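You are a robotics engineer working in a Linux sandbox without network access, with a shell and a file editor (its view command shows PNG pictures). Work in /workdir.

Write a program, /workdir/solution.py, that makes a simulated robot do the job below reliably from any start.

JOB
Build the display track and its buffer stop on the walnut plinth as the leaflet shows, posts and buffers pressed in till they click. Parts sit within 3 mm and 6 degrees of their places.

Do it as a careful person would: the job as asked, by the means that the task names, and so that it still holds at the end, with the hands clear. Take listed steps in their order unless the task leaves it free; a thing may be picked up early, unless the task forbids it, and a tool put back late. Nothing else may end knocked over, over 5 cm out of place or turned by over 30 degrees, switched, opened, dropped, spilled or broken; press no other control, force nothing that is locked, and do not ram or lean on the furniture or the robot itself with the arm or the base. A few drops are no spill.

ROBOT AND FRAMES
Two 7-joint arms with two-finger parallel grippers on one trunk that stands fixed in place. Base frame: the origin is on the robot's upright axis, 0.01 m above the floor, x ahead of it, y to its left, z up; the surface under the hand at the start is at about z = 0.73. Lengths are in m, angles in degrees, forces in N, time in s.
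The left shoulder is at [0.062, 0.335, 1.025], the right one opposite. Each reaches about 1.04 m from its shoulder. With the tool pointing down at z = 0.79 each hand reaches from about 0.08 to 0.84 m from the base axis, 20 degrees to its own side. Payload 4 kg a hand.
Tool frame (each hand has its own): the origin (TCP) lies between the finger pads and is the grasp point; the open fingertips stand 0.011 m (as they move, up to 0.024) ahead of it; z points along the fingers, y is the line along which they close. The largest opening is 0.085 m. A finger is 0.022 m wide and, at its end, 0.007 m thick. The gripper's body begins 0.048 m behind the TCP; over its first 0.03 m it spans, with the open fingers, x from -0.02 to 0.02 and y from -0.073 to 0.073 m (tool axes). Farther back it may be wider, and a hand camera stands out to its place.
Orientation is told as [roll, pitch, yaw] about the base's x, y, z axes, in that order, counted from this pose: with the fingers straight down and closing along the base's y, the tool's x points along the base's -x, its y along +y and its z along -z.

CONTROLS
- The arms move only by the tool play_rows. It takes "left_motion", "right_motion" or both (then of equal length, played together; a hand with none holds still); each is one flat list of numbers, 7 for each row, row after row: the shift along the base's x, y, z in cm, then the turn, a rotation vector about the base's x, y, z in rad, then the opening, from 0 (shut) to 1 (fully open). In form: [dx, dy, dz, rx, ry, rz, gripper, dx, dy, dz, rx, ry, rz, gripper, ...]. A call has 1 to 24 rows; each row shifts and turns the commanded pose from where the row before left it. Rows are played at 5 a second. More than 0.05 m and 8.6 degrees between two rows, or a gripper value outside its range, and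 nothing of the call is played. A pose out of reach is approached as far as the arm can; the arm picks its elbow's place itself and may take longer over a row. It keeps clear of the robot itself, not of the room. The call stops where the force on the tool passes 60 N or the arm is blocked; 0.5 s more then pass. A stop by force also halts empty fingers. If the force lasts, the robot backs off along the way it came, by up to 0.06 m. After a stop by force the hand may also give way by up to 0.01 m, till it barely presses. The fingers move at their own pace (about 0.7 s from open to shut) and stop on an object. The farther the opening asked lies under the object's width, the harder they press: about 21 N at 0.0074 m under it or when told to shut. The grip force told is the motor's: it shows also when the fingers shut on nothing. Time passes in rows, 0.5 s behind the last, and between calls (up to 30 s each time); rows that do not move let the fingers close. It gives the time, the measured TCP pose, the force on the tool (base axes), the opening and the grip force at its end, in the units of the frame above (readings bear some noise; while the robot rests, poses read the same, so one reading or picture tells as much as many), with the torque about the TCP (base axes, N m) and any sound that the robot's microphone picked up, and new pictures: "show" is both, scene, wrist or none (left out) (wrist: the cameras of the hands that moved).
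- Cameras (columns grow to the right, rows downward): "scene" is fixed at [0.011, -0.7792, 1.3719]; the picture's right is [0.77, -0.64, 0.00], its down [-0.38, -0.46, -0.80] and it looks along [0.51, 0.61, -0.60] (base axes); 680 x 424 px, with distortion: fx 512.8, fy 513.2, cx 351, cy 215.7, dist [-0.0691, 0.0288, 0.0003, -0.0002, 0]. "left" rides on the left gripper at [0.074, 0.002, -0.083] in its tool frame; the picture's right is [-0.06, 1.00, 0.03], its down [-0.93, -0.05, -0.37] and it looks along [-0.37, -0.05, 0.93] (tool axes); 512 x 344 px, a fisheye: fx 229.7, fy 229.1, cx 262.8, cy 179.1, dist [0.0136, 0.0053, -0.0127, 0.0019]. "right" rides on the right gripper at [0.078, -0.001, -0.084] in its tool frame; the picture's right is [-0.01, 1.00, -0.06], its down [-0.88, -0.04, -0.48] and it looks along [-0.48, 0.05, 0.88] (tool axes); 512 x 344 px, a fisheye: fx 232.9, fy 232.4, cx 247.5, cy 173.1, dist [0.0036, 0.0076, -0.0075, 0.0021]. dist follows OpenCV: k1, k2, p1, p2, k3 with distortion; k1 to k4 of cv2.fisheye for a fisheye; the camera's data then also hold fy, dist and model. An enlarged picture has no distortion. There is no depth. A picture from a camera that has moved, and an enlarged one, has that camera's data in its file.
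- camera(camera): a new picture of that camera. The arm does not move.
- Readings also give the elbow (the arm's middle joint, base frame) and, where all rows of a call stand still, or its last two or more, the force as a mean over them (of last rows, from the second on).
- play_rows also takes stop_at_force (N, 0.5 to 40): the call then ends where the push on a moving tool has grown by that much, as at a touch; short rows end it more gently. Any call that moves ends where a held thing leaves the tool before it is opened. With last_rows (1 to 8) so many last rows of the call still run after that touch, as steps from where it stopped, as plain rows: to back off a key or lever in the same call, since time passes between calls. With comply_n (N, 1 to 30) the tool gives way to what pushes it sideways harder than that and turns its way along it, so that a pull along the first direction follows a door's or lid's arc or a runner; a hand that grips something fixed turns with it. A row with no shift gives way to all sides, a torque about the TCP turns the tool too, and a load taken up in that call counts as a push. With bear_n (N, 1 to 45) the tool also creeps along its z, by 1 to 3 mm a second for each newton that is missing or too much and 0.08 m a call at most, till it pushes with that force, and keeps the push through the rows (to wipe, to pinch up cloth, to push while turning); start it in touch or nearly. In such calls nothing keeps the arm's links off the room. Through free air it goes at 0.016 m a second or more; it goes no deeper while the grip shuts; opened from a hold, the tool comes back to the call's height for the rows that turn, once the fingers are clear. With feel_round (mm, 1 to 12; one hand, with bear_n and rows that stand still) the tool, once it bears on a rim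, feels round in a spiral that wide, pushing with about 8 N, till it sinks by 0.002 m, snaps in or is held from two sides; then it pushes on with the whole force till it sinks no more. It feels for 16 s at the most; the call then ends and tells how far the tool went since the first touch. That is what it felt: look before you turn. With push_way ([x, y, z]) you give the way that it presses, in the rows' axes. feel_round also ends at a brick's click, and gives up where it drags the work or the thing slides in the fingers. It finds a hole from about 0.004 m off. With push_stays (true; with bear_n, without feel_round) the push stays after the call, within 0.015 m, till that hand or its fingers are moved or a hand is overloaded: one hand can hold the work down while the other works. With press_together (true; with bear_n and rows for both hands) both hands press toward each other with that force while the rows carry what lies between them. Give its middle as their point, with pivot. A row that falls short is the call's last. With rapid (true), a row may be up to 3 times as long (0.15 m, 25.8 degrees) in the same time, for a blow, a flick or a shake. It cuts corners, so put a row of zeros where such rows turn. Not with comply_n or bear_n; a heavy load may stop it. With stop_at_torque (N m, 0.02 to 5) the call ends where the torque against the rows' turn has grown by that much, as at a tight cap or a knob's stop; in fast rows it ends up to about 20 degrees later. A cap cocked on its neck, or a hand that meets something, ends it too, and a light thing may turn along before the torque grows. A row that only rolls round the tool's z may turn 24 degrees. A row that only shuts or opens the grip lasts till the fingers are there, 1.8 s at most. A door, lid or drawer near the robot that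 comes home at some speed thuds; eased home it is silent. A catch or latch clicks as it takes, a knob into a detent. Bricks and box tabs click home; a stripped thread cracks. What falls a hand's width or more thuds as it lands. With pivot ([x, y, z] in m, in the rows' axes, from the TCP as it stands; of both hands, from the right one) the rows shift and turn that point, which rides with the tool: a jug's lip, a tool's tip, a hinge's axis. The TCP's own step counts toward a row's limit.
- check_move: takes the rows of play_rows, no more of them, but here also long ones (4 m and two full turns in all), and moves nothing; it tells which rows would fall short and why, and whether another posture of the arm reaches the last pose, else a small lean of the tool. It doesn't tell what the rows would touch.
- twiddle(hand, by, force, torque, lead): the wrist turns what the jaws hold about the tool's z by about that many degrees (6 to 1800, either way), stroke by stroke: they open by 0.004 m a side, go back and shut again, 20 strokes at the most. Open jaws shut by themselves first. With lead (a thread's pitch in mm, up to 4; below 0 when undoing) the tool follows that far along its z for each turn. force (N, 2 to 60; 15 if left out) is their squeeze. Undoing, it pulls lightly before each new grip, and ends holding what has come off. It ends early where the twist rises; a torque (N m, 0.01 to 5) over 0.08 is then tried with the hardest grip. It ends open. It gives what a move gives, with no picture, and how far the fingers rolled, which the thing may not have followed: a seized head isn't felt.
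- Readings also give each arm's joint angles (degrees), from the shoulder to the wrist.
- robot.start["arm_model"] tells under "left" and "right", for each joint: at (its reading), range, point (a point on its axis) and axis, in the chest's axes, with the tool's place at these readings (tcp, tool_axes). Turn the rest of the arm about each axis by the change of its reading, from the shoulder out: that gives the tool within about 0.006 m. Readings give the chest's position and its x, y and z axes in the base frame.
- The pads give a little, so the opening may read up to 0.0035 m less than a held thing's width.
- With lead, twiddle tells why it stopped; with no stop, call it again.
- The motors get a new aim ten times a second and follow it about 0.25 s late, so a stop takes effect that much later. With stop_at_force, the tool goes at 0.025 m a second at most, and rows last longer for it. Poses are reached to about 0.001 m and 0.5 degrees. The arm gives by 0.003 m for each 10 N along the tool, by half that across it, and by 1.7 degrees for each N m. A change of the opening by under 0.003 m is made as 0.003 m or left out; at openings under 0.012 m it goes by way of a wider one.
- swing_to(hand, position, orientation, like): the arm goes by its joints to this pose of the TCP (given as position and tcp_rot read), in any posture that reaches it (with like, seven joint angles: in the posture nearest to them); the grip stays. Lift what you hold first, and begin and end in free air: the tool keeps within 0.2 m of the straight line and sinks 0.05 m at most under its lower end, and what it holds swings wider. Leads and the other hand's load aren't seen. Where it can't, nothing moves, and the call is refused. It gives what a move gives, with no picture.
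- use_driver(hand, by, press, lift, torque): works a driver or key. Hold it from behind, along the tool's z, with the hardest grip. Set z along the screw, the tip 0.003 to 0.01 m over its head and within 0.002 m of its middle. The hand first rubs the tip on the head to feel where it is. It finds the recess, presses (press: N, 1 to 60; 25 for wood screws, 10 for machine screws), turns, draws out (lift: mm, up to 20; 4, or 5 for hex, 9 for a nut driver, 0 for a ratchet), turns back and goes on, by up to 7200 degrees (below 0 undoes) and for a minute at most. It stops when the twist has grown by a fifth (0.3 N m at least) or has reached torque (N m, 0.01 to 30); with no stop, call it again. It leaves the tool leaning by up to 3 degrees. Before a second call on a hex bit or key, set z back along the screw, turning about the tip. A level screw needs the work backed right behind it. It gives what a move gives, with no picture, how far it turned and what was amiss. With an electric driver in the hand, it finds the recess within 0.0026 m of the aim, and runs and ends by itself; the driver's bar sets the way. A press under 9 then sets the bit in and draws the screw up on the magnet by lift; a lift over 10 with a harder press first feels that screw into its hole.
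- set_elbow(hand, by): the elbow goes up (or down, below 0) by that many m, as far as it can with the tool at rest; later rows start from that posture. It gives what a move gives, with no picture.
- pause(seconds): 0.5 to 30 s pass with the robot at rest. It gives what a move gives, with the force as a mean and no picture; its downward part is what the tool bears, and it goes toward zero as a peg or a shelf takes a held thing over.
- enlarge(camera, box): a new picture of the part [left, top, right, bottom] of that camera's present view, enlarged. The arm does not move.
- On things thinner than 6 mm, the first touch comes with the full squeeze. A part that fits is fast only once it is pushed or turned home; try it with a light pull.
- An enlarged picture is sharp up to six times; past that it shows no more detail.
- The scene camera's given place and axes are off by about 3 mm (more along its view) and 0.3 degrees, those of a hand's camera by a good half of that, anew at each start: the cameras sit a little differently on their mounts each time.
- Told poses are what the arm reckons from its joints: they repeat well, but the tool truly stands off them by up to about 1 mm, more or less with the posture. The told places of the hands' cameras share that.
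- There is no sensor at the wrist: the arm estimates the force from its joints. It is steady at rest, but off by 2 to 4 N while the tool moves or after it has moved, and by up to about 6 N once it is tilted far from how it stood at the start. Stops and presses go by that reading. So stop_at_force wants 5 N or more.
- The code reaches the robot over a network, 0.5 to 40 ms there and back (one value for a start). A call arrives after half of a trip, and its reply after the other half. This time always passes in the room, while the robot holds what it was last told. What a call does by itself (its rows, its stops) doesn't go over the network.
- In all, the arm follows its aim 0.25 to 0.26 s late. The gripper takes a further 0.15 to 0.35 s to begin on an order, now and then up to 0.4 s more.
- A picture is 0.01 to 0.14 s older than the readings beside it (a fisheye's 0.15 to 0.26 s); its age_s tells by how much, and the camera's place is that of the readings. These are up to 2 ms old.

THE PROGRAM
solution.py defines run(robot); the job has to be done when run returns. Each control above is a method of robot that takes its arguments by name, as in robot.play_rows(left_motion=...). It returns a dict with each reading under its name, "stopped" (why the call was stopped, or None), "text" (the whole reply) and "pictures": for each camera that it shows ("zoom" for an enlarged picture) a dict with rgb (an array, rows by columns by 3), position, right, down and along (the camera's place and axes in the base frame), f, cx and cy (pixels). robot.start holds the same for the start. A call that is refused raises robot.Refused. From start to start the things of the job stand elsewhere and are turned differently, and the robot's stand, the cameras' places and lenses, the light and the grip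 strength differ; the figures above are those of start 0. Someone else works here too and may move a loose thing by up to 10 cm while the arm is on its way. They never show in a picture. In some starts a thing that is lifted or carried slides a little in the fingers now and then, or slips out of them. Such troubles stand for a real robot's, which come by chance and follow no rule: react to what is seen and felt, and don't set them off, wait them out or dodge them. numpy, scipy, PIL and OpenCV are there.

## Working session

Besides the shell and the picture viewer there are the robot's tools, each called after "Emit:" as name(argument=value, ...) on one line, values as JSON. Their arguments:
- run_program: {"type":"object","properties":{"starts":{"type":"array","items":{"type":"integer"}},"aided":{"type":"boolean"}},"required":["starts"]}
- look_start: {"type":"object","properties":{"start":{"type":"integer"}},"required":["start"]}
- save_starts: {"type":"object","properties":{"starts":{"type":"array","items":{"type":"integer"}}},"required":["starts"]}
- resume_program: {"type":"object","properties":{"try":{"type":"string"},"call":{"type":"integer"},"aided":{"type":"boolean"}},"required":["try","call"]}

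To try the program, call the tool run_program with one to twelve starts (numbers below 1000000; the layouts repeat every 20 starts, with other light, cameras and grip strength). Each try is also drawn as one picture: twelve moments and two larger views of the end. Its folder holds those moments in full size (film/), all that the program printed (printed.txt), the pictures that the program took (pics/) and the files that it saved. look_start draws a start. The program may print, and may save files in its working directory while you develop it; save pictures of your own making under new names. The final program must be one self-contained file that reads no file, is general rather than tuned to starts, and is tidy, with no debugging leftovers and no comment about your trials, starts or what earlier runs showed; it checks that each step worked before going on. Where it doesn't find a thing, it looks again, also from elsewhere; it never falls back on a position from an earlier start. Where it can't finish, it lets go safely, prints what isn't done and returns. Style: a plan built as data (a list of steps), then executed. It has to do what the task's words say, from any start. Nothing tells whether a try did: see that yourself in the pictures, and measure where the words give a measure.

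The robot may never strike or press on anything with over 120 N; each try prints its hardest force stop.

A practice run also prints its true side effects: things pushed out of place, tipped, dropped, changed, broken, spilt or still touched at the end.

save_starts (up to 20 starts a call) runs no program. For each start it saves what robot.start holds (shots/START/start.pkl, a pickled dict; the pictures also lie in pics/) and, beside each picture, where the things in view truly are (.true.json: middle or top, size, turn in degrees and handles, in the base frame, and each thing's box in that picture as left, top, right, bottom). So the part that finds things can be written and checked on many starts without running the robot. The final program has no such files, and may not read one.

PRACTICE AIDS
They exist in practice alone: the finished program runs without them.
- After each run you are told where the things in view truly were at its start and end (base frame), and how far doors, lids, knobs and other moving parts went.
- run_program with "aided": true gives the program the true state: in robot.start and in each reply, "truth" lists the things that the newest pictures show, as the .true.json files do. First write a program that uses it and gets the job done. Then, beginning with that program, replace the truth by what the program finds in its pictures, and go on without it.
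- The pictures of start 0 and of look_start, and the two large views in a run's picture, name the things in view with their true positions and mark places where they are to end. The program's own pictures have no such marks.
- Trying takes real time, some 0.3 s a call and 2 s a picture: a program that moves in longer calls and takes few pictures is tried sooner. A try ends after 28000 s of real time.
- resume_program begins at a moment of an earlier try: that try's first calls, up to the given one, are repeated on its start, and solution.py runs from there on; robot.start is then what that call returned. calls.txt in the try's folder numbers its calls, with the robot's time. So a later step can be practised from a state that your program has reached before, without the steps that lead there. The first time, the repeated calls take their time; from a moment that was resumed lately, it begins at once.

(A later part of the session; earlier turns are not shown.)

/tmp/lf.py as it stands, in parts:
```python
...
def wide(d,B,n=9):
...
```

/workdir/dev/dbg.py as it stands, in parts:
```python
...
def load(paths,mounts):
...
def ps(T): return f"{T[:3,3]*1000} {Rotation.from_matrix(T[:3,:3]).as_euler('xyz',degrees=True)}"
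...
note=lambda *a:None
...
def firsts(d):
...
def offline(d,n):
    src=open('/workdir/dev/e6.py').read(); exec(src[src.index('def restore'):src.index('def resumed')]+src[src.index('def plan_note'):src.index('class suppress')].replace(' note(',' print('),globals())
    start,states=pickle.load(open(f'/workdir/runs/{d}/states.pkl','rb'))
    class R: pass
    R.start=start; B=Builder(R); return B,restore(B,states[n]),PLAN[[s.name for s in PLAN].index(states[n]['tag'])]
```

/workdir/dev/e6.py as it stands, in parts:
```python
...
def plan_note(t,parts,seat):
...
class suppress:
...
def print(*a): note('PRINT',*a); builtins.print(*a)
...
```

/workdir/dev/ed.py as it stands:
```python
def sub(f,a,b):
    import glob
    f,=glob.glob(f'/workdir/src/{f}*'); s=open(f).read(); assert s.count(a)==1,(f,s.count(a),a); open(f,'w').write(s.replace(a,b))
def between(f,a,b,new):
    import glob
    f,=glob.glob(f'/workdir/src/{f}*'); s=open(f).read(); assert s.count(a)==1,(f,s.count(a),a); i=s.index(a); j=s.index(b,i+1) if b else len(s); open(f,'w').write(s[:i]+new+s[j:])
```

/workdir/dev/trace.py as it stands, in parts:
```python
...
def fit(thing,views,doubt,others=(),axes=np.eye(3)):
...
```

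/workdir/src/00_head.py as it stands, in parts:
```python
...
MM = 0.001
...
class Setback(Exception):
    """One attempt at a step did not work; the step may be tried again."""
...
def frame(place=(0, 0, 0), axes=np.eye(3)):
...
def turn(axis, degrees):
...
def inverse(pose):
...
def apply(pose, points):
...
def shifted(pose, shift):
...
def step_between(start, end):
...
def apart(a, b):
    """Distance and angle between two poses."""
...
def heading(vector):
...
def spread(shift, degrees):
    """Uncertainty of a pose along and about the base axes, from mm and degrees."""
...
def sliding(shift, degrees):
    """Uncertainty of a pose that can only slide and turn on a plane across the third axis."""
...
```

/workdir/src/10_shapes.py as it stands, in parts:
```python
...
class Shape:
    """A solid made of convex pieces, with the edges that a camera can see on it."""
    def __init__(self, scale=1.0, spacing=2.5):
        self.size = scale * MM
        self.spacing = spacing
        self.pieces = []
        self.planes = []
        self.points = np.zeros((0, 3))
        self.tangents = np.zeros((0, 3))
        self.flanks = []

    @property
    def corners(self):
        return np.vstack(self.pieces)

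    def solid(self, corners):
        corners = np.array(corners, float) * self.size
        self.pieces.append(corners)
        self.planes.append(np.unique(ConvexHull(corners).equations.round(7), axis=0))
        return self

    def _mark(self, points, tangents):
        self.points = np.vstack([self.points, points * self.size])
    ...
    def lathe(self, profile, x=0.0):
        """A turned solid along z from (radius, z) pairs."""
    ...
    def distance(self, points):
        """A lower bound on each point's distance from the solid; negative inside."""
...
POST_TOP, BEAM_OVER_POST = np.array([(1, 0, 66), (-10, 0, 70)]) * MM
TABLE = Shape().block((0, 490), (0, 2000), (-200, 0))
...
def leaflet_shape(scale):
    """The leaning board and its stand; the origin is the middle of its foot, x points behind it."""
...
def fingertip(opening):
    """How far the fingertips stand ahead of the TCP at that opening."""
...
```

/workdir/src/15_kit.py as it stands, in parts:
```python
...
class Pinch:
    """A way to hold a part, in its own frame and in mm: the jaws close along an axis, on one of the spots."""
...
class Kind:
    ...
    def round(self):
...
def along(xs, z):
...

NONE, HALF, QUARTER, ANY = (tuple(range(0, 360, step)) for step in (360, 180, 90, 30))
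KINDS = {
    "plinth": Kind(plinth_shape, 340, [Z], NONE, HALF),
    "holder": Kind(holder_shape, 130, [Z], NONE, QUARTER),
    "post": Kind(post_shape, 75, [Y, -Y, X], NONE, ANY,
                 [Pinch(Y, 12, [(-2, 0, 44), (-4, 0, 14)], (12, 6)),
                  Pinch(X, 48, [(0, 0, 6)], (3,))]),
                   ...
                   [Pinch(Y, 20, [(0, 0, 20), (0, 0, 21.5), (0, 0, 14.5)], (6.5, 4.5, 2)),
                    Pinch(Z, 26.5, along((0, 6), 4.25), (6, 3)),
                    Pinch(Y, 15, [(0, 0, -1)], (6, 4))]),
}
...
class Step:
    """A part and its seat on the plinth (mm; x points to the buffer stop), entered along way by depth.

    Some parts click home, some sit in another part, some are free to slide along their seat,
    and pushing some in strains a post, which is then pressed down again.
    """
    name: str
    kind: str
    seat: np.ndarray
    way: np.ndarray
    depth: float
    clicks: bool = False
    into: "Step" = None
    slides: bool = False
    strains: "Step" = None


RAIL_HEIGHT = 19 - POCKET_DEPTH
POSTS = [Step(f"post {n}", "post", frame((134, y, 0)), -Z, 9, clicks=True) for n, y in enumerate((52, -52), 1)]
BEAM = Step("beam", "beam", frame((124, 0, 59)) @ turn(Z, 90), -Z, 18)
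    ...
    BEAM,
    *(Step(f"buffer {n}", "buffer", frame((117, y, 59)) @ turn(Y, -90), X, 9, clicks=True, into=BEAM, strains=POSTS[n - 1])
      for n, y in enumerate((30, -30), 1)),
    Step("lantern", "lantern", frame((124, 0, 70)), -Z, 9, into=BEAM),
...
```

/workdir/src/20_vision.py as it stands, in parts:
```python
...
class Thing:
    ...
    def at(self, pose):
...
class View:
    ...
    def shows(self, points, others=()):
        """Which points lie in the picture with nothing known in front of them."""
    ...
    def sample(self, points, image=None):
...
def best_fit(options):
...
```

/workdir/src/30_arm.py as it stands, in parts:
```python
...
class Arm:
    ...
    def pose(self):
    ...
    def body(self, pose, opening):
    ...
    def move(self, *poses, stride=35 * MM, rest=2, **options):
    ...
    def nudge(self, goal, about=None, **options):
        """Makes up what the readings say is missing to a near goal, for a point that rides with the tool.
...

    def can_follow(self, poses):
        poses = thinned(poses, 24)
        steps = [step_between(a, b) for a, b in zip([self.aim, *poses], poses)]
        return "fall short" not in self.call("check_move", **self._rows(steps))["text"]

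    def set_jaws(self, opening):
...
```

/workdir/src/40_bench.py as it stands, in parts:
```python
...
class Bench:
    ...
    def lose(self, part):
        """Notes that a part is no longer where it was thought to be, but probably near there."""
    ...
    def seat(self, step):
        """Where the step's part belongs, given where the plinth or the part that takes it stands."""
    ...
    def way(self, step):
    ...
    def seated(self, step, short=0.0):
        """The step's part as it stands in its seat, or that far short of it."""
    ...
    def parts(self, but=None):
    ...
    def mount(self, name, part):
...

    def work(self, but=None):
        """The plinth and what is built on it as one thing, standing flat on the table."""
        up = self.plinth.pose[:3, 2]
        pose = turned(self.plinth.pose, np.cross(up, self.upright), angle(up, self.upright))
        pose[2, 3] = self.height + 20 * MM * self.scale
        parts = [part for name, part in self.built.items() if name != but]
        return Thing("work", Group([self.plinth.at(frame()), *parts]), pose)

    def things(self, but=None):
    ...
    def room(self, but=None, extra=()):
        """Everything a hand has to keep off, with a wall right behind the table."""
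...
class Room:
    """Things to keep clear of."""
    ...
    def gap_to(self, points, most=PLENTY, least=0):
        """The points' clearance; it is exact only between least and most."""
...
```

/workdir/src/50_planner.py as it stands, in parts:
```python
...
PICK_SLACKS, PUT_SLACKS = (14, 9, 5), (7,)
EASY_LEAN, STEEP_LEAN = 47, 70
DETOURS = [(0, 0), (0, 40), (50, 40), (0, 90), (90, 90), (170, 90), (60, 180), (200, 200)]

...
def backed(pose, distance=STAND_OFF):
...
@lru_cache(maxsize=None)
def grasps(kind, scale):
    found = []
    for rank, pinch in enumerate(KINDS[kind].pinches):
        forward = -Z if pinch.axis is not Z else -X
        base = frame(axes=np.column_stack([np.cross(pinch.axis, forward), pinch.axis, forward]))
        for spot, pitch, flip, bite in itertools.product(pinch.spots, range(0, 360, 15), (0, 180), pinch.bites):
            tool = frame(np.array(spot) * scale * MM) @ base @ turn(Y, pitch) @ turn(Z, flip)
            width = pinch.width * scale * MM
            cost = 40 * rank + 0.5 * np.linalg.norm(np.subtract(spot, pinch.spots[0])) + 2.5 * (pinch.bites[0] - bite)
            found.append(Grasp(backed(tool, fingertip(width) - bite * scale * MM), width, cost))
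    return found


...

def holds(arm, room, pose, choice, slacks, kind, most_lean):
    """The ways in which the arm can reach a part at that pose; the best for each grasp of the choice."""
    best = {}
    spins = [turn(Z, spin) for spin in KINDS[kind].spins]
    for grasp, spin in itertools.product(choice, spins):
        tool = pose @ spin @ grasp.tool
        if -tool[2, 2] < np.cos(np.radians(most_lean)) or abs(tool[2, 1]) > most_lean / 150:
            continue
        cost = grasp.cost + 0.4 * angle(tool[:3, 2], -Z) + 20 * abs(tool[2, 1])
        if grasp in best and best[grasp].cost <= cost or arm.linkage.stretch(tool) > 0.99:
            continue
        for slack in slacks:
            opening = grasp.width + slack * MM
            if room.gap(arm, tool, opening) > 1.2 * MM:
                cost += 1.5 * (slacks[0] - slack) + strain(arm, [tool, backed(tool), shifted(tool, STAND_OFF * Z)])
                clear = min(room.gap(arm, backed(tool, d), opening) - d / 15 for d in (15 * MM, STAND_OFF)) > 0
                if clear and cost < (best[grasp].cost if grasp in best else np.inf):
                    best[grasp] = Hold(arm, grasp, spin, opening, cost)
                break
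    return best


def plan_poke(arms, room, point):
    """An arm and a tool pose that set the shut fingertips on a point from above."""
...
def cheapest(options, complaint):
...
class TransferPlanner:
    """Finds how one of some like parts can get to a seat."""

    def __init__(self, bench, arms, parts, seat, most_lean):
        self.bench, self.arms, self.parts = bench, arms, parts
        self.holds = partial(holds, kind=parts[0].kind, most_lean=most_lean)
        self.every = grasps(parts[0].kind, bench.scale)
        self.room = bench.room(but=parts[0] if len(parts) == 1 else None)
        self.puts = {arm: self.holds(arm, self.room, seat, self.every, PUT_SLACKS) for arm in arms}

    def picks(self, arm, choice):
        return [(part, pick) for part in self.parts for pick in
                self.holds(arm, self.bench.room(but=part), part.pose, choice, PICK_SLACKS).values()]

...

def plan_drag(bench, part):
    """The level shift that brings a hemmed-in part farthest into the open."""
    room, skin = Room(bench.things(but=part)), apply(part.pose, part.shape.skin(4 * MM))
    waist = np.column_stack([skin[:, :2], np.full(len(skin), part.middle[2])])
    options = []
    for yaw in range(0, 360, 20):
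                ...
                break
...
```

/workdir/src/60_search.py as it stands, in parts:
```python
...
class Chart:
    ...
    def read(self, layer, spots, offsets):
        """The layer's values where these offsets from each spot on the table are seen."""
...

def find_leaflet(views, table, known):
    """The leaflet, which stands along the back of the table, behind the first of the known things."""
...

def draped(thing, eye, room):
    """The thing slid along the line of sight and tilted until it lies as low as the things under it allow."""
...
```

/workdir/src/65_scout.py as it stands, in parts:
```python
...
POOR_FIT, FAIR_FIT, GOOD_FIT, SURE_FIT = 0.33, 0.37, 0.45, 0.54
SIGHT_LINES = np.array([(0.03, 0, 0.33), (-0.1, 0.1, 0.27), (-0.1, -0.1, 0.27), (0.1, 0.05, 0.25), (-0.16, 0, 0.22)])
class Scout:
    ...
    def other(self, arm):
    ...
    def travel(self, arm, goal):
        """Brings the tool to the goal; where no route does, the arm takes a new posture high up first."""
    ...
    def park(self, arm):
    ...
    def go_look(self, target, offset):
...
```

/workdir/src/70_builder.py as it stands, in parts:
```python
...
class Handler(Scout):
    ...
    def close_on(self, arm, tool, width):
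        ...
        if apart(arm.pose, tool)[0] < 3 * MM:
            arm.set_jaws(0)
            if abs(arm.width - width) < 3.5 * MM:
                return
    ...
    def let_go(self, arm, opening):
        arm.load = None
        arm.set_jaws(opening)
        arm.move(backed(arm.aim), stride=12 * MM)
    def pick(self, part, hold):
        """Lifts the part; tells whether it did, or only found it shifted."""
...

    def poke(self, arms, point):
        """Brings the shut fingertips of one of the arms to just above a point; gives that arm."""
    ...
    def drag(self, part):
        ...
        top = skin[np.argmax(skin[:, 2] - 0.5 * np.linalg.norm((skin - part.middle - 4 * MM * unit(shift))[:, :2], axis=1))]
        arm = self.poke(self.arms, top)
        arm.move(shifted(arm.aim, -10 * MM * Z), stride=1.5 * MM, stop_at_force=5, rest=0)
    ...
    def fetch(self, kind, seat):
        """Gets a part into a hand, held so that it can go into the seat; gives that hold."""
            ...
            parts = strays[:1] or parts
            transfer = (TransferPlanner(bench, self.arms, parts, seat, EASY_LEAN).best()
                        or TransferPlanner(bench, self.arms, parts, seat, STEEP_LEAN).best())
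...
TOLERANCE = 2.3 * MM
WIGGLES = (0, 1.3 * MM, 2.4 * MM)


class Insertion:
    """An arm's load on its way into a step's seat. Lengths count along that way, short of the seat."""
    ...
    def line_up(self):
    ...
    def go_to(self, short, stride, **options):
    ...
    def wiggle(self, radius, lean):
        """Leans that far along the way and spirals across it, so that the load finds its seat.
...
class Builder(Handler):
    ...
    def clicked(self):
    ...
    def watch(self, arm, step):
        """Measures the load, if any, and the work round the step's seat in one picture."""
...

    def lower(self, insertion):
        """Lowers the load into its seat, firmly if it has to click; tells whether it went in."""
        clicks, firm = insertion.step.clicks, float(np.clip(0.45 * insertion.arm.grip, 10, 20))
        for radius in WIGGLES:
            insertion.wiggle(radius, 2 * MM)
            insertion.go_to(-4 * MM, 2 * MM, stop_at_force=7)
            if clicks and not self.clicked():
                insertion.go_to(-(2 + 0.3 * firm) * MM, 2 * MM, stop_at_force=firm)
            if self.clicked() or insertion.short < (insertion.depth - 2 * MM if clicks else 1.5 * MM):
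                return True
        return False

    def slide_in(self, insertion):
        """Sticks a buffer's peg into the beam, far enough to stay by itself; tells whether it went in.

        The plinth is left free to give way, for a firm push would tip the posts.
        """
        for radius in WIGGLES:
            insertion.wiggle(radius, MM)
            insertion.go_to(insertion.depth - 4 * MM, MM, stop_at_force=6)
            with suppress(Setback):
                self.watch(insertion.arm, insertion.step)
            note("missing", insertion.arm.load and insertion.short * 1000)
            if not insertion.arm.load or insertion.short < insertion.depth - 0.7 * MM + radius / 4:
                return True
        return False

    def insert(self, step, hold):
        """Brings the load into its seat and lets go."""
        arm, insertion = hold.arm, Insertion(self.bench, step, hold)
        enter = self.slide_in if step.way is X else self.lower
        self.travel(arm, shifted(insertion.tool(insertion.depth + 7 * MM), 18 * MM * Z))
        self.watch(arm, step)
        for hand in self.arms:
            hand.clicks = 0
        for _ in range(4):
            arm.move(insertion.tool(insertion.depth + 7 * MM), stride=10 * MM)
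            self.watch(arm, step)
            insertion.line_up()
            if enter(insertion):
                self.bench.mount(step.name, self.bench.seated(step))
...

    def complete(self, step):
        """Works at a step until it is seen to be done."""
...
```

```bash
cd /workdir && cp -r src src_bak020 && python3 - <<'E'
exec(open('dev/ed.py').read())
# ---- kit
sub('15','''NONE, HALF, QUARTER, ANY =''','''POST_BY_ITS_BACK = Pinch(Y, 12, [(11.5, 0, 46)], (6, 2))
BUFFER_ENDWISE = Pinch(Z, 26.5, along((0, 6), 4.25), (6, 3))
NONE, HALF, QUARTER, ANY =''')
sub('15','''                    Pinch(Z, 26.5, along((0, 6), 4.25), (6, 3)),
                    Pinch(Y, 15''','''                    BUFFER_ENDWISE, Pinch(Y, 15''')
between('15','''    Some parts click home''','''    name: str''','''    Some parts may be let go with that much leeway, and worked home from there. Some click home,
    some sit in another part, some are free to slide along their seat, and pushing some in strains
    a post, which is then pressed down again.
    """
''')
sub('15','''    clicks: bool = False''','''    leeway: float = 0
    clicks: bool = False''')
sub('15','-Z, 9, clicks=True)','-Z, 9, 5, clicks=True)')
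sub('15','-Z, 18)','-Z, 18, 5)')
sub('15','X, 9, clicks=True, into=BEAM, strains=POSTS[n - 1])\n      for','X, 9, 5,\n           clicks=True, into=BEAM, strains=POSTS[n - 1]) for')
# ---- arm
sub('30','''    @property
    def grip(self):
        return self.reading[self.hand + "_grip_force"]
''','''    @property
    def force(self):
        return np.array(self.reading[self.hand + "_contact_force"])
''')
sub('30','''    def can_follow(''','''    def bear_down(self, force):
        """From a light touch, presses straight down until there is a click or that force, and eases off again.

        It goes in small steps, for the arm yields sideways under load and that has to be made up.
        """
        aim, start, clicks, touch = self.aim, self.pose, self.clicks, self.force[2]
        for _ in range(int(force / 4) + 10):
            drift = step_between(start, self.pose)[:3] * (1, 1, 0)
            moved = self.move(shifted(self.aim, -1.2 * MM * Z - drift), rest=0)
            note("bear", step_between(start, self.pose)[:3] * 1000, np.degrees(step_between(start, self.pose)[3:]))
            if not moved or self.clicks > clicks or self.force[2] - touch > force:
                break
        self.move(shifted(aim, step_between(start, self.pose)[2] * Z), stride=4 * MM, rest=0)

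    def can_follow(''')
# ---- planner
sub('50','''def grasps(kind, scale):
    found = []
    for rank, pinch in enumerate(KINDS[kind].pinches):''','''def grasps(scale, *pinches):
    found = []
    for rank, pinch in enumerate(pinches):''')
sub('50','grasps(parts[0].kind, bench.scale)','grasps(bench.scale, *KINDS[parts[0].kind].pinches)')
# ---- builder
between('70','''    def lower(self, insertion):''','''    def complete(self, step):''','''    def lower(self, insertion):
        """Lowers the load into its seat, firmly if it has to click; tells whether it went in."""
        arm, step = insertion.arm, insertion.step
        for radius in WIGGLES:
            insertion.wiggle(radius, 2 * MM)
            insertion.go_to(-4 * MM, 2 * MM, stop_at_force=7)
            if step.clicks and not self.clicked():
                arm.bear_down(FIRM)
                if not self.clicked():
                    self.watch(arm, step)
            if self.clicked() or insertion.short < (1.5 + step.leeway) * MM:
                return True
        return False

    def slide_in(self, insertion):
        """Sticks a buffer's peg into the beam, far enough to stay by itself; tells whether it went in.

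        The plinth is left free to give way, for a firm push would tip the posts.
        """
        for radius in WIGGLES:
            insertion.wiggle(0.75 * radius, MM)
            insertion.go_to(insertion.short - 3 * MM if radius else 2 * MM, MM, stop_at_force=6)
            self.watch(insertion.arm, insertion.step)
            note("missing", insertion.short * 1000)
            if insertion.short < insertion.depth / 2:
                return True
        return insertion.short < insertion.depth - 0.3 * MM

    def insert(self, step, hold):
        """Brings the load into its seat and lets go. One that slips on its way in may well be in."""
        arm, insertion = hold.arm, Insertion(self.bench, step, hold)
        enter = self.slide_in if step.way is X else self.lower
        self.travel(arm, shifted(insertion.tool(insertion.depth + 7 * MM), 18 * MM * Z))
        self.watch(arm, step)
        for hand in self.arms:
            hand.clicks = 0
        for _ in range(3):
            arm.move(insertion.tool(insertion.depth + 7 * MM), stride=10 * MM)
            self.watch(arm, step)
            insertion.line_up()
            with suppress(Setback):
                if not enter(insertion):
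                    insertion.go_to(insertion.depth + 3 * MM, 5 * MM)
                    continue
            self.bench.mount(step.name, self.bench.seated(step))
            return self.let_go(arm, hold.opening)
        raise Setback(f"the {step.kind} does not go into its seat")

    def press(self, post, force=FIRM):
        """Presses a post home with the shut fingertips."""
        top = BEAM_OVER_POST if BEAM.name in self.bench.built else POST_TOP
        arm = self.poke(apply(self.bench.part(post.name).pose, top * self.bench.scale))
        if not arm.move(shifted(arm.aim, -18 * MM * Z), stride=2 * MM, stop_at_force=6, rest=0):
            arm.bear_down(force)
        arm.move(shifted(arm.aim, 30 * MM * Z))

    def straddle(self, step, pinch, slack):
        """Brings jaws that are open by that slack round the step's part; gives the arm."""
        bench = self.bench
        hold, = cheapest([(hold.cost + 50 * apart(arm.pose, bench.seat(step))[0], hold) for arm in self.arms for hold in
                          holds(arm, bench.room(), bench.seat(step), grasps(bench.scale, pinch), (slack,), step.kind, EASY_LEAN).values()],
                         f"no hand can reach the {step.kind}")
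        arm = hold.arm
        self.park(self.other(arm))
        arm.set_jaws(hold.opening)
        self.travel(arm, backed(hold.tool(bench.seat(step))))
        self.watch(arm, step)
        tool = shifted(hold.tool(bench.seat(step)), MM * bench.way(step))
        arm.move(backed(tool, 25 * MM), rest=1)
        if not arm.nudge(tool, stop_at_force=8, rest=0):
            self.let_go(arm, hold.opening)
            raise Setback(f"the fingers do not get round the {step.kind}")
        return arm

    def clamp(self, arm):
        opening = arm.jaws
        arm.set_jaws(0)
        self.let_go(arm, opening)

    def squeeze(self, buffer):
        """Presses a buffer home by shutting the jaws on its head and the back of the beam."""
        self.clamp(self.straddle(buffer, BUFFER_ENDWISE, 26))

    def rock(self, post, swing):
        """Rocks a post that far within its play, so that the beam's notches drop over it; leaves it upright."""
        arm = self.straddle(post, POST_BY_ITS_BACK, 10)
        sway = (5 * MM + swing) * arm.aim[:3, 1]
        if swing:
            arm.move(*(shifted(arm.aim, side * sway) for side in (1, 1, -1, -1, 1, 1, -1, -1, 0)), stride=3 * MM)
        self.clamp(arm)

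    def check(self, step):
        """Looks at the step's part, from more sides if in doubt.

        Gives how far it stands short of its seat, and how far its worst corner is out. A part
        that is not in its seat counts as loose again, unless it was heard to click.
        """
        bench, views = self.bench, []
        arm = min(self.arms, key=lambda arm: apart(arm.pose, bench.seat(step))[0])
        near = apart(arm.pose, bench.seat(step))[0] < 0.16 and not step.slides
        for line in [None] * bool(near) + list(SIGHT_LINES[[0, 4]]):
            try:
                if line is not None:
                    arm = self.go_look(bench.seat(step)[:3, 3], 0.85 * line)
                views.append(self.watch(arm, step))
            except Setback:
                continue
            others = [bench.plinth, *bench.loose, *bench.parts(but=step.name)]
            part, score = best_fit(fit(bench.seated(step, short * MM), views, spread(doubt, doubt), others)
                                   for short in (range(0, 9, 2) if step.leeway and not self.clicked() else [0])
                                   for doubt in ((1, 3) if views[1:] or step.slides or step.leeway else (1,)))
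            gaps = bench.seated(step).corners - part.corners
            short = np.mean(gaps @ bench.way(step)) * (step.leeway > 0)
            off = np.linalg.norm(gaps - short * bench.way(step), axis=1).max()
            note("seen", step.name, ps(inverse(bench.seat(step)) @ part.pose), f"short {short * 1000:.1f} off {off * 1000:.1f}")
            if score > FAIR_FIT and off < TOLERANCE + step.leeway * MM:
                slide = apply(inverse(bench.seat(step)), part.place) * X * step.slides
                bench.mount(step.name, part.at(bench.seated(step, short * (not self.clicked())).pose @ frame(slide)))
                return short, np.linalg.norm(gaps, axis=1).max()
        if self.clicked():
            return 0, 0
        if not views:
            raise Setback("the plinth is no longer where it was")
        bench.unmount(step.name, part, score > FAIR_FIT)
        raise Setback(f"the {step.kind} is not in its seat")

    def click_home(self, step):
        """Presses the step's part until it clicks."""
        for _ in range(2):
            if not self.clicked():
                self.check(step)
                (self.squeeze if step.way is X else self.press)(step)
        short = 0 if self.clicked() else self.check(step)[0]
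        if short > (step.depth - 1) * MM * self.bench.scale:
            self.bench.unmount(step.name, self.bench.part(step.name))
        if short > 0.8 * MM:
            raise Setback(f"the {step.kind} has not clicked home")

    def true_up(self, step):
        """Works the posts until the step's part, a post or the beam, stands square in its seat."""
        short, out = self.check(step)
        for post, swing in zip(2 * POSTS if step is BEAM else [step], np.array([1.5, 1.8, 2.1, 2.4]) * MM):
            if out > swing:
                self.rock(post, swing * (step is BEAM and short > MM))
                short, out = self.check(step)
        if out > TOLERANCE and not self.clicked():
            self.bench.unmount(step.name, self.bench.part(step.name))
            raise Setback(f"the {step.kind} does not settle")

    def attempt(self, step):
        if step.name not in self.bench.built:
            self.insert(step, self.fetch(step.kind, self.bench.seat(step)))
        if step.clicks:
            self.click_home(step)
        if step.strains:
            self.press(step.strains, force=15)
        if step.leeway:
            self.true_up(step.into or step)
        else:
            self.check(step)

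''')
sub('70','WIGGLES = (0, 1.3 * MM, 2.4 * MM)\n','WIGGLES = (0, 1.3 * MM, 2.4 * MM)\nFIRM = 40\n')
sub('70','''        arm.load = None
        arm.set_jaws(opening)''','''        arm.load = arm.dropped = None
        arm.set_jaws(opening)''')
between('70','''    def poke(self''','''        arm.set_jaws(0)
        self.travel''','''    def poke(self, point):
        """Brings the shut fingertips of one of the arms to just above a point; gives that arm."""
        arm, tool = plan_poke(self.arms, self.bench.room(), point)
        self.park(self.other(arm))
''')
sub('70','self.poke(self.arms, top)','self.poke(top)')
sub('40','''    def work(self''','''    def unmount(self, name, part, seen=True):
        del self.built[name]
        self.lose(part)
        if seen:
            self.loose.append(part)

    def work(self''')
E
cat /tmp/lf.py; grep -n "STEP" runs/019_start101/trace.txt runs/019_start102/trace.txt runs/019_start108/trace.txt runs/019_start104/trace.txt | grep -E "post|buffer" | cut -c1-100
```

```text
exec(open('dev/dbg.py').read())
import json
def wide(d,B,n=9):
    out=[]
    for f in sorted(glob.glob(f'runs/{d}/pics/*_right.png')+glob.glob(f'runs/{d}/pics/*_left.png'))[2:2+n]:
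        j=json.load(open(f[:-3]+'json')); j['rgb']=cv2.imread(f)[:,:,::-1]; a=B.arms['right' in f]
        v=View(j,a.mount,[]); v.riders=[a.fingers(v.told@inverse(a.camera),.085)]; out.append(v)
    return out
runs/019_start101/trace.txt:308:STEP post 1 call 272 state 9 cpu 66 missing {}
runs/019_start101/trace.txt:351:STEP post 2 call 305 state 10 cpu 70 missing {}
runs/019_start101/trace.txt:414:STEP post 2 call 349 state 11 cpu 73 missing {}
runs/019_start102/trace.txt:292:STEP post 1 call 252 state 8 cpu 63 missing {}
runs/019_start102/trace.txt:344:STEP post 2 call 286 state 9 cpu 65 missing {}
runs/019_start102/trace.txt:402:STEP post 2 call 328 state 10 cpu 68 missing {}
runs/019_start108/trace.txt:309:STEP post 1 call 301 state 8 cpu 95 missing {}
runs/019_start108/trace.txt:394:STEP post 1 call 344 state 9 cpu 98 missing {}
runs/019_start108/trace.txt:422:STEP post 1 call 371 state 10 cpu 100 missing {'post': 1}
runs/019_start108/trace.txt:558:STEP post 1 call 464 state 12 cpu 117 missing {'post': 2}
runs/019_start108/trace.txt:657:STEP post 1 call 524 state 14 cpu 124 missing {}
runs/019_start108/trace.txt:746:STEP post 1 call 566 state 15 cpu 127 missing {}
runs/019_start104/trace.txt:346:STEP post 1 call 342 state 8 cpu 72 missing {}
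runs/019_start104/trace.txt:372:STEP post 1 call 365 state 9 cpu 75 missing {'post': 1}
runs/019_start104/trace.txt:418:STEP post 1 call 413 state 12 cpu 82 missing {'post': 1}
runs/019_start104/trace.txt:460:STEP post 2 call 446 state 14 cpu 84 missing {}
runs/019_start104/trace.txt:542:STEP buffer 1 call 519 state 16 cpu 89 missing {}
runs/019_start104/trace.txt:621:STEP buffer 1 call 555 state 17 cpu 93 missing {'buffer': 1}
runs/019_start104/trace.txt:634:STEP buffer 1 call 574 state 19 cpu 106 missing {}
runs/019_start104/trace.txt:641:STEP buffer 1 call 579 state 20 cpu 112 missing {}
runs/019_start104/trace.txt:648:STEP buffer 1 call 584 state 21 cpu 117 missing {}
runs/019_start104/trace.txt:655:STEP buffer 1 call 589 state 22 cpu 122 missing {}
```

```bash
cd /workdir && export OMP_NUM_THREADS=1 && python3 - <<'E'
exec(open('dev/ed.py').read())
sub('70','self.press(step.strains, force=15)','self.press(step.strains, force=32)')
between('60','''def find_leaflet''','''def draped''','''def leaflet_sides(pose, views, known):
    """Where the white face of a leaflet at about that pose ends, to the right and to the left."""
    aside, heights = np.arange(-300, 301) * MM, np.arange(15, 220, 5) * MM
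    face = apply(pose, heights[:, None, None] * np.array([0.53, 0, 1]) + aside[:, None] * Y)
    total, count = 0, 10
    for view in views:
        shown = view.shows(face.reshape(-1, 3), known).reshape(face.shape[:2])
        shown = shown[:, 4:] & shown[:, :-4]
        white = np.log(view.sample(face).min(axis=2) + 8)
        total += (np.clip(white[:, 4:] - white[:, :-4], -0.15, 0.15) * shown).sum(axis=0)
        count += shown.sum(axis=0)
    steps, aside = total / count, aside[2:-2]
    widths = aside - aside[:, None]
    merits = (steps[:, None] - steps) * (np.abs(widths - 400 * MM) < 38 * MM)
    return aside[list(np.unravel_index(merits.argmax(), merits.shape))]


def find_leaflet(views, table, known):
    """The leaflet, which stands along the back of the table, behind the first of the known things."""
    def fitted(scale, pose, doubt):
        return fit(Thing("leaflet", leaflet_shape(scale), pose), views, doubt * (1, 1, 0.1, 0.1, 0.1, 1), known, pose[:3, :3])

    foot = TABLE.corners[:, 0].max() - leaflet_shape(1).corners[:, 0].max()
    middle = apply(inverse(table.pose), known[0].place)[1]
    leaflet, _ = best_fit(fitted(scale, table.pose @ frame((foot, middle + aside * MM, 0)), sliding(14, 1))
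                          for scale, aside in itertools.product((0.96, 1, 1.04), range(-90, 91, 30)))
    right, left = leaflet_sides(leaflet.pose, views, known)
    leaflet, score = fitted((left - right) / (400 * MM), leaflet.pose @ frame((left + right) / 2 * Y), sliding(4, 0.5))
    note("leaflet", score, leaflet.shape.size, ps(inverse(table.pose) @ leaflet.pose))
    if score < 0.25:
        raise Setback("the leaflet was not found")
    return leaflet


''')
E
ls runs/019_start107 | head -30 | tr '\n' ' '; ls runs/019_start107/pics | head -12 | tr '\n' ' '; python3 - <<'E'
import json
t=json.load(open('/workdir/runs/019_start107/pics/000_scene.true.json')) if __import__('os').path.exists('/workdir/runs/019_start107/pics/000_scene.true.json') else None
print(str(t)[:600])
E
ls runs; ls runs/019_start107 | grep -v jpg
```

```text
calls.txt f001.jpg f002.jpg f003.jpg f004.jpg f005.jpg f006.jpg f007.jpg f008.jpg f009.jpg f010.jpg f011.jpg f012.jpg f013.jpg f014.jpg f015.jpg f016.jpg f017.jpg f018.jpg f019.jpg f020.jpg f021.jpg f022.jpg f023.jpg f024.jpg f025.jpg f026.jpg f027.jpg f028.jpg f029.jpg 000_left.json 000_left.png 000_right.json 000_right.png 000_scene.json 000_scene.png 005_left.json 005_left.png 007_right.json 007_right.png 014_zoom.json 014_zoom.png None
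002_start3
004_start3
005_start3
006_start11
006_start25
006_start3
007_start0
007_start10
007_start14
007_start16
007_start17
007_start2
007_start4
007_start6
007_start7
008_start1
009_start1
009_start6
009_start8
009_start9
010_start1
010_start12
010_start13
010_start17
010_start18
010_start6
010_start8
010_start9
011_start0
011_start1
011_start2
011_start3
011_start4
011_start5
011_start6
011_start7
012_start10
012_start11
012_start14
012_start16
012_start2
012_start4
012_start5
012_start6
013_start100
013_start101
013_start103
013_start107
014_start100
015_start100
016_start100
017_start100
018_start100
019_start101
019_start102
019_start103
019_start104
019_start105
019_start106
019_start107
019_start108
020_start101
calls.txt
film
film.png
pics
printed.txt
seen.pkl
solution.py
states.pkl
trace.txt
```

```bash
cd /workdir && export OMP_NUM_THREADS=1 && python3 - <<'E'
exec(open('/tmp/lf.py').read())
import os
ims=[]
for d in sorted(os.listdir('runs')):
    if d[:3] not in('011','012','019','015') or not os.path.exists(f'runs/{d}/states.pkl'): continue
    B,b,s=offline(d,0); V=wide(d,B); out=[]
    F=firsts('runs/'+d)
    for f,a in zip(F,B.arms): f.mount=a.mount
    for vs in (F,F+V):
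        N=[]; note=lambda *a:N.append(a)
        try: L=find_leaflet(vs,b.table,[b.plinth]); q=inverse(b.table.pose)@L.pose; out.append(f'{N[0][1]:.2f} w{L.shape.size*400e3:.0f} {q[:2,3]*1000} {heading(q[:3,0]):.1f}')
        except Setback: out.append('none')
    L0=b.fixtures['leaflet']; q=inverse(b.table.pose)@L0.pose
    print(d,*out,f'old w{L0.shape.size*400e3:.0f} {q[:2,3]*1000}',sep=' | ')
E
```

```text
015_start100 | 0.61 w395 [310.52 429.6 ] 0.0 | 0.65 w395 [309.76 429.46] -0.2 | old w396 [308.7  429.68]
019_start101 | 0.60 w417 [285.72 424.81] 0.4 | 0.55 w418 [285.96 424.8 ] 0.4 | old w412 [285.66 420.52]
019_start102 | 0.73 w394 [307.93 457.87] -1.7 | 0.62 w393 [309.14 457.38] -1.3 | old w396 [308.06 456.2 ]
019_start103 | 0.80 w398 [305.65 426.29] -0.1 | 0.69 w398 [305.29 426.14] -0.1 | old w400 [306.08 425.62]
019_start104 | 0.87 w413 [303.4  429.08] 0.6 | 0.55 w417 [303.23 429.17] 0.8 | old w416 [303.85 429.03]
019_start105 | 0.58 w415 [302.81 428.75] -0.1 | 0.53 w416 [303.11 428.04] -0.1 | old w424 [303.16 424.1 ]
019_start106 | 0.67 w396 [307.19 428.54] 0.1 | 0.60 w397 [307.   428.54] -0.0 | old w408 [306.77 423.69]
019_start107 | 0.79 w410 [304.88 426.44] -0.1 | 0.66 w408 [303.76 426.58] -0.0 | old w380 [303.6  440.32]
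019_start108 | 0.70 w409 [302.25 425.49] 0.0 | 0.59 w409 [301.95 425.68] -0.1 | old w408 [301.89 427.01]
```

```bash
cd /workdir && export OMP_NUM_THREADS=1 && python3 - <<'E'
exec(open('dev/dbg.py').read())
B,b,s=offline('019_start105',7)
Ti=inverse(b.table.pose)
for t in b.things(): print(t.kind,apply(Ti,t.middle)*1000, round(heading((Ti@t.pose)[:3,0])), t.pose[2,:3])
print(ps(b.table.pose))
E
ls runs/019_start105/film; python3 -c "
import cv2
im=cv2.imread('/workdir/runs/019_start105/pics/000_scene.png'); cv2.imwrite('/tmp/m.png',cv2.resize(im[60:330,150:600],None,fx=1.6,fy=1.6,interpolation=cv2.INTER_CUBIC))"
```

```text
plinth [199.55 407.3    9.55] -87 [ 0. -0.  1.]
sleeper [193.29 541.16  21.86] 3 [-0. -0.  1.]
sleeper [195.26 499.11  21.99] 3 [-0. -0.  1.]
sleeper [197.23 457.05  22.13] 3 [-0. -0.  1.]
sleeper [199.2  414.99  22.26] 3 [-0. -0.  1.]
sleeper [201.18 372.93  22.39] 3 [-0. -0.  1.]
sleeper [203.15 330.88  22.52] 3 [-0. -0.  1.]
rail [232.71 436.12  32.7 ] -87 [ 0. -0.  1.]
leaflet [400.68 423.94 142.04] 0 [-0. -0.  1.]
holder [213.98 112.61   7.17] -88 [-0.01 -0.    1.  ]
rest [ 66.73 432.79   5.03] 83 [ 0. -0.  1.]
post [186.73 138.5   42.27] 92 [0. 0. 1.]
buffer [125.8  228.4    7.64] -52 [0.98 0.   0.2 ]
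post [238.98 140.68  42.07] 93 [0. 0. 1.]
lantern [326.24 175.7   17.74] 138 [-0. -0.  1.]
buffer [307.88 121.41   7.64] -13 [ 0.98 -0.    0.2 ]
beam [111.39 786.17   6.66] 13 [-0.01  1.   -0.  ]
rail [286.6  408.     8.53] 92 [ 0.   -0.03 -1.  ]
[ 429.63 -312.5   737.37] [ 0.    0.   11.63]
00_0s.png
01_58s.png
02_90s.png
03_161s.png
04_225s.png
05_317s.png
06_448s.png
07_619s.png
08_812s.png
09_1000s.png
10_1169s.png
11_1308s.png
```

View /tmp/m.png

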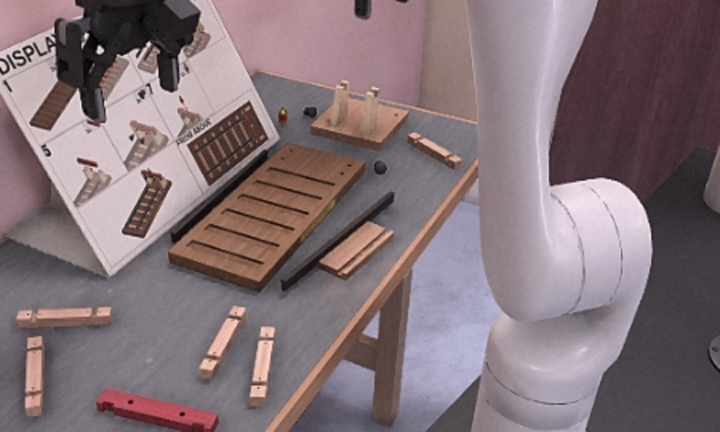

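```bash
cd /workdir && export OMP_NUM_THREADS=1 && python3 - <<'E'
exec(open('dev/ed.py').read())
between('50','''def holds(''','''        if -tool[2, 2]''','''def holds(arm, room, pose, choice, slacks, kind, most_lean, rolls=(0,)):
    """The ways in which the arm can reach a part at that pose; the best for each grasp of the choice.

    Jaws that come in rolled tip the part by that much as they shut.
    """
    best = {}
    spins, rolls = [turn(Z, spin) for spin in KINDS[kind].spins], [turn(X, roll) for roll in rolls]
    for roll, grasp, spin in itertools.product(rolls, choice, spins):
        if roll is not rolls[0]:
            tips = backed(grasp.tool, -fingertip(grasp.width))
            spin = spin @ tips @ roll @ inverse(tips)
        tool = pose @ spin @ grasp.tool
''')
sub('50','20 * abs(tool[2, 1])\n','(20 if roll is rolls[0] else 100) * abs(tool[2, 1])\n')
sub('50','''    def __init__(self, bench, arms, parts, seat, most_lean):
        self.bench, self.arms, self.parts = bench, arms, parts''','''    def __init__(self, bench, arms, parts, seat, most_lean, rolls):
        self.bench, self.arms, self.parts, self.rolls = bench, arms, parts, rolls''')
sub('50','part.pose, choice, PICK_SLACKS).values()]','part.pose, choice, PICK_SLACKS, rolls=self.rolls).values()]')
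sub('50','''EASY_LEAN, STEEP_LEAN = 47, 70
''','''EASY_LEAN = 47
LEANS_AND_ROLLS = [(EASY_LEAN, (0,)), (EASY_LEAN, (0, -6, 6, -13, 13)), (70, (0, -13, 13))]
''')
between('50','''def plan_drag''',None,'''def plan_transfer(bench, arms, parts, seat):
    """The transfer of one of the parts towards the seat, with as little lean and roll as will do; or None."""
    plans = (TransferPlanner(bench, arms, parts, seat, *limits).best() for limits in LEANS_AND_ROLLS)
    return next(filter(None, plans), None)


def plan_drag(bench, part):
    """A short level shift that brings a hemmed-in part to where a hand has room over it."""
    room, skin = Room(bench.things(but=part)), apply(part.pose, part.shape.skin(4 * MM))
    funnel = part.middle + Shape().lathe([(22, 0), (45, 40), (75, 85)]).corners
    options = []
    for yaw in heading(part.pose[:3, 0]) + np.arange(0, 360, 15):
        for length in np.arange(5, 300, 5) * MM:
            shift = length * turn(Z, yaw)[:3, 0]
            if room.gap_to(skin + shift + 2 * MM * Z, 0, -2 * MM) < -2 * MM:
                break
            brink = max(0, bench.table.distance(part.middle + shift - 0.1 * Z) + 60 * MM)
            away = max(0, np.linalg.norm((part.middle + shift)[:2] - (0.45, 0)) - 0.25)
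            options.append((2 * brink + 0.2 * away + 0.06 * abs(length - 30 * MM) - room.gap_to(funnel + shift, 0, -1), shift))
    return cheapest(options, f"the {part.kind} is wedged")[0]


''')
between('70','''            transfer = (TransferPlanner''','''            plan_note''','''            transfer = plan_transfer(bench, self.arms, parts, seat)
''')
E
python3 - <<'E'
exec(open('dev/dbg.py').read())
B,b,s=offline('019_start105',7)
r=[t for t in b.loose if t.kind=='rail'][0]; r.pose=r.pose@turn(X,180)
exec(open('/tmp/lf.py').read().split('\n',1)[1])
b.fixtures['leaflet']=find_leaflet(wide('019_start105',B),b.table,[b.plinth])
for dx in (0,4,8,11):
    p=r.at(shifted(r.pose,dx*MM*b.table.pose[:3,0])); b.loose=[t for t in b.loose if t.kind!='rail']+[p]
    t0=time.time(); t=plan_transfer(b,B.arms,[p],b.seat(s)); plan_note(t,[p],b.seat(s)); print(t and np.degrees(t.pick.tool(p.pose)[2,1]),time.time()-t0)
    t0=time.time(); print(plan_drag(b,p)*1000,time.time()-t0)
U=pickle.load(open('dev/ups.pkl','rb'))
for tag,kind,opts in U:
    if kind=='rail':
        best={}
        for up,yaw,sc,ed,dbg in opts:
            k=str(np.round(up).astype(int)) if not isinstance(up,str) else up
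            if sc>best.get(k,(0,))[0]: best[k]=(round(sc,2),round(ed))
        if max(v[0] for v in best.values())>.42 if best else 0: print(tag,best)
E
```

```text
PLAN none ['[628.07 144.91 745.89] [  1.99  -0.07 103.88]']
None 13.206421852111816
[-4.83  8.76  0.  ] 0.1565415859222412
PLAN rail at [631.98 145.72 745.89] up [0.   0.03 1.  ] left lean 11 c54 -> left lean 0 c18  
-10.940915446446446 6.5556440353393555
[-12.07  21.89   0.  ] 0.10570573806762695
PLAN none ['[635.9  146.52 745.89] [  1.99  -0.07 103.88]']
None 15.68644666671753
[-19.32  35.03   0.  ] 0.10483646392822266
PLAN none ['[638.84 147.13 745.89] [  1.99  -0.07 103.88]']
None 15.0678391456604
[-17.12  10.34   0.  ] 0.09225726127624512
11.14 {'[0 1 0]': (np.float64(0.31), 204), '[ 0  0 -1]': (np.float64(0.6), 258), '[0 0 1]': (np.float64(0.79), 199)}
14.13 {'[0 1 0]': (np.float64(0.39), 262), '[0 0 1]': (np.float64(0.68), 198), '[ 0  0 -1]': (np.float64(0.55), 315)}
5.47 {'[ 0  0 -1]': (np.float64(0.42), 117), '[ 0 -1  0]': (np.float64(0.54), 63), '[0 0 1]': (np.float64(0.58), 66)}
6.12 {'[ 0 -1  0]': (np.float64(0.38), 320), '[0 0 1]': (np.float64(0.68), 198), '[ 0  0 -1]': (np.float64(0.38), 316)}
104.5 {'[0 1 0]': (np.float64(0.38), 243), '[ 0  0 -1]': (np.float64(0.35), 257), '[0 0 1]': (np.float64(0.5), 197)}
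105.23 {'[0 0 1]': (np.float64(0.66), 132), '[ 0 -1  0]': (np.float64(0.52), 202), '[ 0  0 -1]': (np.float64(0.67), 170)}
105.27 {'[ 0 -1  0]': (np.float64(0.38), 259), '[0 1 0]': (np.float64(0.59), 190), '[ 0  0 -1]': (np.float64(0.56), 314)}
105.30 {'[ 0 -1  0]': (np.float64(0.49), 194), '[0 0 1]': (np.float64(0.68), 129), '[0 1 0]': (np.float64(0.49), 240)}
105.36 {'[0 0 1]': (np.float64(0.49), 68), '[0 1 0]': (np.float64(0.39), 95)}
105.38 {'[0 1 0]': (np.float64(0.39), 307), '[ 0  0 -1]': (np.float64(0.57), 314), '[0 0 1]': (np.float64(0.78), 198)}
105.41 {'[ 0 -1  0]': (np.float64(0.4), 205), '[0 0 1]': (np.float64(0.58), 132), '[0 1 0]': (np.float64(0.53), 239)}
105.46 {'[ 0 -1  0]': (np.float64(0.45), 255), '[0 1 0]': (np.float64(0.5), 256), '[ 0  0 -1]': (np.float64(0.73), 170)}
105.50 {'[0 1 0]': (np.float64(0.43), 242), '[0 0 1]': (np.float64(0.61), 129), '[ 0  0 -1]': (np.float64(0.66), 175)}
106.4 {'[ 0 -1  0]': (np.float64(0.38), 320), '[ 0  0 -1]': (np.float64(0.32), 316), '[0 0 1]': (np.float64(0.72), 198)}
```

```bash
cd /workdir && export OMP_NUM_THREADS=1 && cat > /tmp/r5.py <<'E'
exec(open('/tmp/lf.py').read())
B,b,s=offline('019_start105',7)
r=[t for t in b.loose if t.kind=='rail'][0]; r.pose=r.pose@turn(X,180)
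b.fixtures['leaflet']=find_leaflet(wide('019_start105',B),b.table,[b.plinth])
E
python3 - <<'E'
exec(open('/tmp/r5.py').read())
a=B.arms[0]
G=[g for g in grasps(b.scale,*KINDS['rail'].pinches) if g.tool[2,2]<-.99 and abs(g.tool[0,3])<1e-3]
for g in G[:3]:
  for roll in (0,-6,6,-13,13):
    tips=backed(g.tool,-fingertip(g.width)); tool=r.pose@tips@turn(X,roll)@inverse(tips)@g.tool
    o=[]
    for sl in (9,5):
      f,w=a.body(tool,g.width+sl*MM)
      o+=[f'{t.kind[:4]} {t.distance(apply(tool,f.shape.skin(4*MM))).min()*1000:.1f}/{t.distance(apply(tool,w.shape.skin(10*MM))).min()*1000:.0f}' for t in (b.plinth,b.part('rail 1'),b.part('sleeper 4'),b.fixtures['leaflet'])]
    print(g.cost,roll,o)
E
```

```text
0.0 0 ['plin -2.0/85', 'rail 11.1/63', 'slee 11.4/74', 'leaf -6.2/29', 'plin -0.0/85', 'rail 13.5/63', 'slee 13.4/74', 'leaf -5.7/29']
0.0 -6 ['plin -1.2/82', 'rail 15.2/63', 'slee 12.2/71', 'leaf -17.5/16', 'plin 0.8/82', 'rail 17.9/63', 'slee 14.2/71', 'leaf -16.9/16']
0.0 6 ['plin -3.1/84', 'rail 6.8/62', 'slee 8.8/73', 'leaf -0.7/42', 'plin -1.1/84', 'rail 8.8/62', 'slee 10.7/73', 'leaf 1.0/42']
0.0 -13 ['plin 0.1/77', 'rail 21.9/64', 'slee 13.5/69', 'leaf -30.3/-2', 'plin 2.0/77', 'rail 22.6/64', 'slee 15.4/69', 'leaf -29.7/-2']
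0.0 13 ['plin -4.3/79', 'rail 1.2/57', 'slee 5.0/68', 'leaf 1.5/57', 'plin -2.7/79', 'rail 4.0/57', 'slee 6.9/68', 'leaf 3.0/57']
10.0 0 ['plin -1.9/89', 'rail 12.5/67', 'slee 11.5/78', 'leaf -4.5/31', 'plin 0.1/89', 'rail 13.6/67', 'slee 13.5/78', 'leaf -4.0/31']
10.0 -6 ['plin -1.0/86', 'rail 16.7/66', 'slee 12.4/75', 'leaf -15.9/18', 'plin 0.9/86', 'rail 18.6/66', 'slee 14.3/75', 'leaf -15.2/18']
10.0 6 ['plin -2.7/88', 'rail 8.4/65', 'slee 9.2/77', 'leaf 1.0/44', 'plin -0.7/88', 'rail 9.0/65', 'slee 10.9/77', 'leaf 2.6/44']
10.0 -13 ['plin 0.2/81', 'rail 22.4/67', 'slee 13.6/73', 'leaf -28.6/-0', 'plin 2.1/81', 'rail 24.9/67', 'slee 15.5/73', 'leaf -28.0/-0']
10.0 13 ['plin -3.5/83', 'rail 3.0/61', 'slee 5.8/72', 'leaf 3.2/59', 'plin -2.3/83', 'rail 4.1/61', 'slee 7.8/72', 'leaf 4.7/59']
17.5 0 ['plin -1.8/92', 'rail 14.7/70', 'slee 11.6/81', 'leaf -3.3/32', 'plin 0.2/92', 'rail 15.2/70', 'slee 13.6/81', 'leaf -2.7/32']
17.5 -6 ['plin 0.4/89', 'rail 18.7/69', 'slee 12.4/78', 'leaf -14.6/19', 'plin 1.0/89', 'rail 18.7/69', 'slee 14.4/78', 'leaf -14.0/19']
17.5 6 ['plin -2.4/91', 'rail 10.8/68', 'slee 9.5/80', 'leaf 2.3/45', 'plin -0.5/91', 'rail 11.1/68', 'slee 11.3/80', 'leaf 3.9/45']
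17.5 -13 ['plin 2.6/83', 'rail 23.1/69', 'slee 13.7/75', 'leaf -27.3/1', 'plin 2.3/83', 'rail 25.0/69', 'slee 15.6/75', 'leaf -26.7/1']
17.5 13 ['plin -3.4/86', 'rail 5.7/63', 'slee 6.6/75', 'leaf 4.4/60', 'plin -1.5/86', 'rail 6.2/63', 'slee 7.9/75', 'leaf 5.9/60']
```

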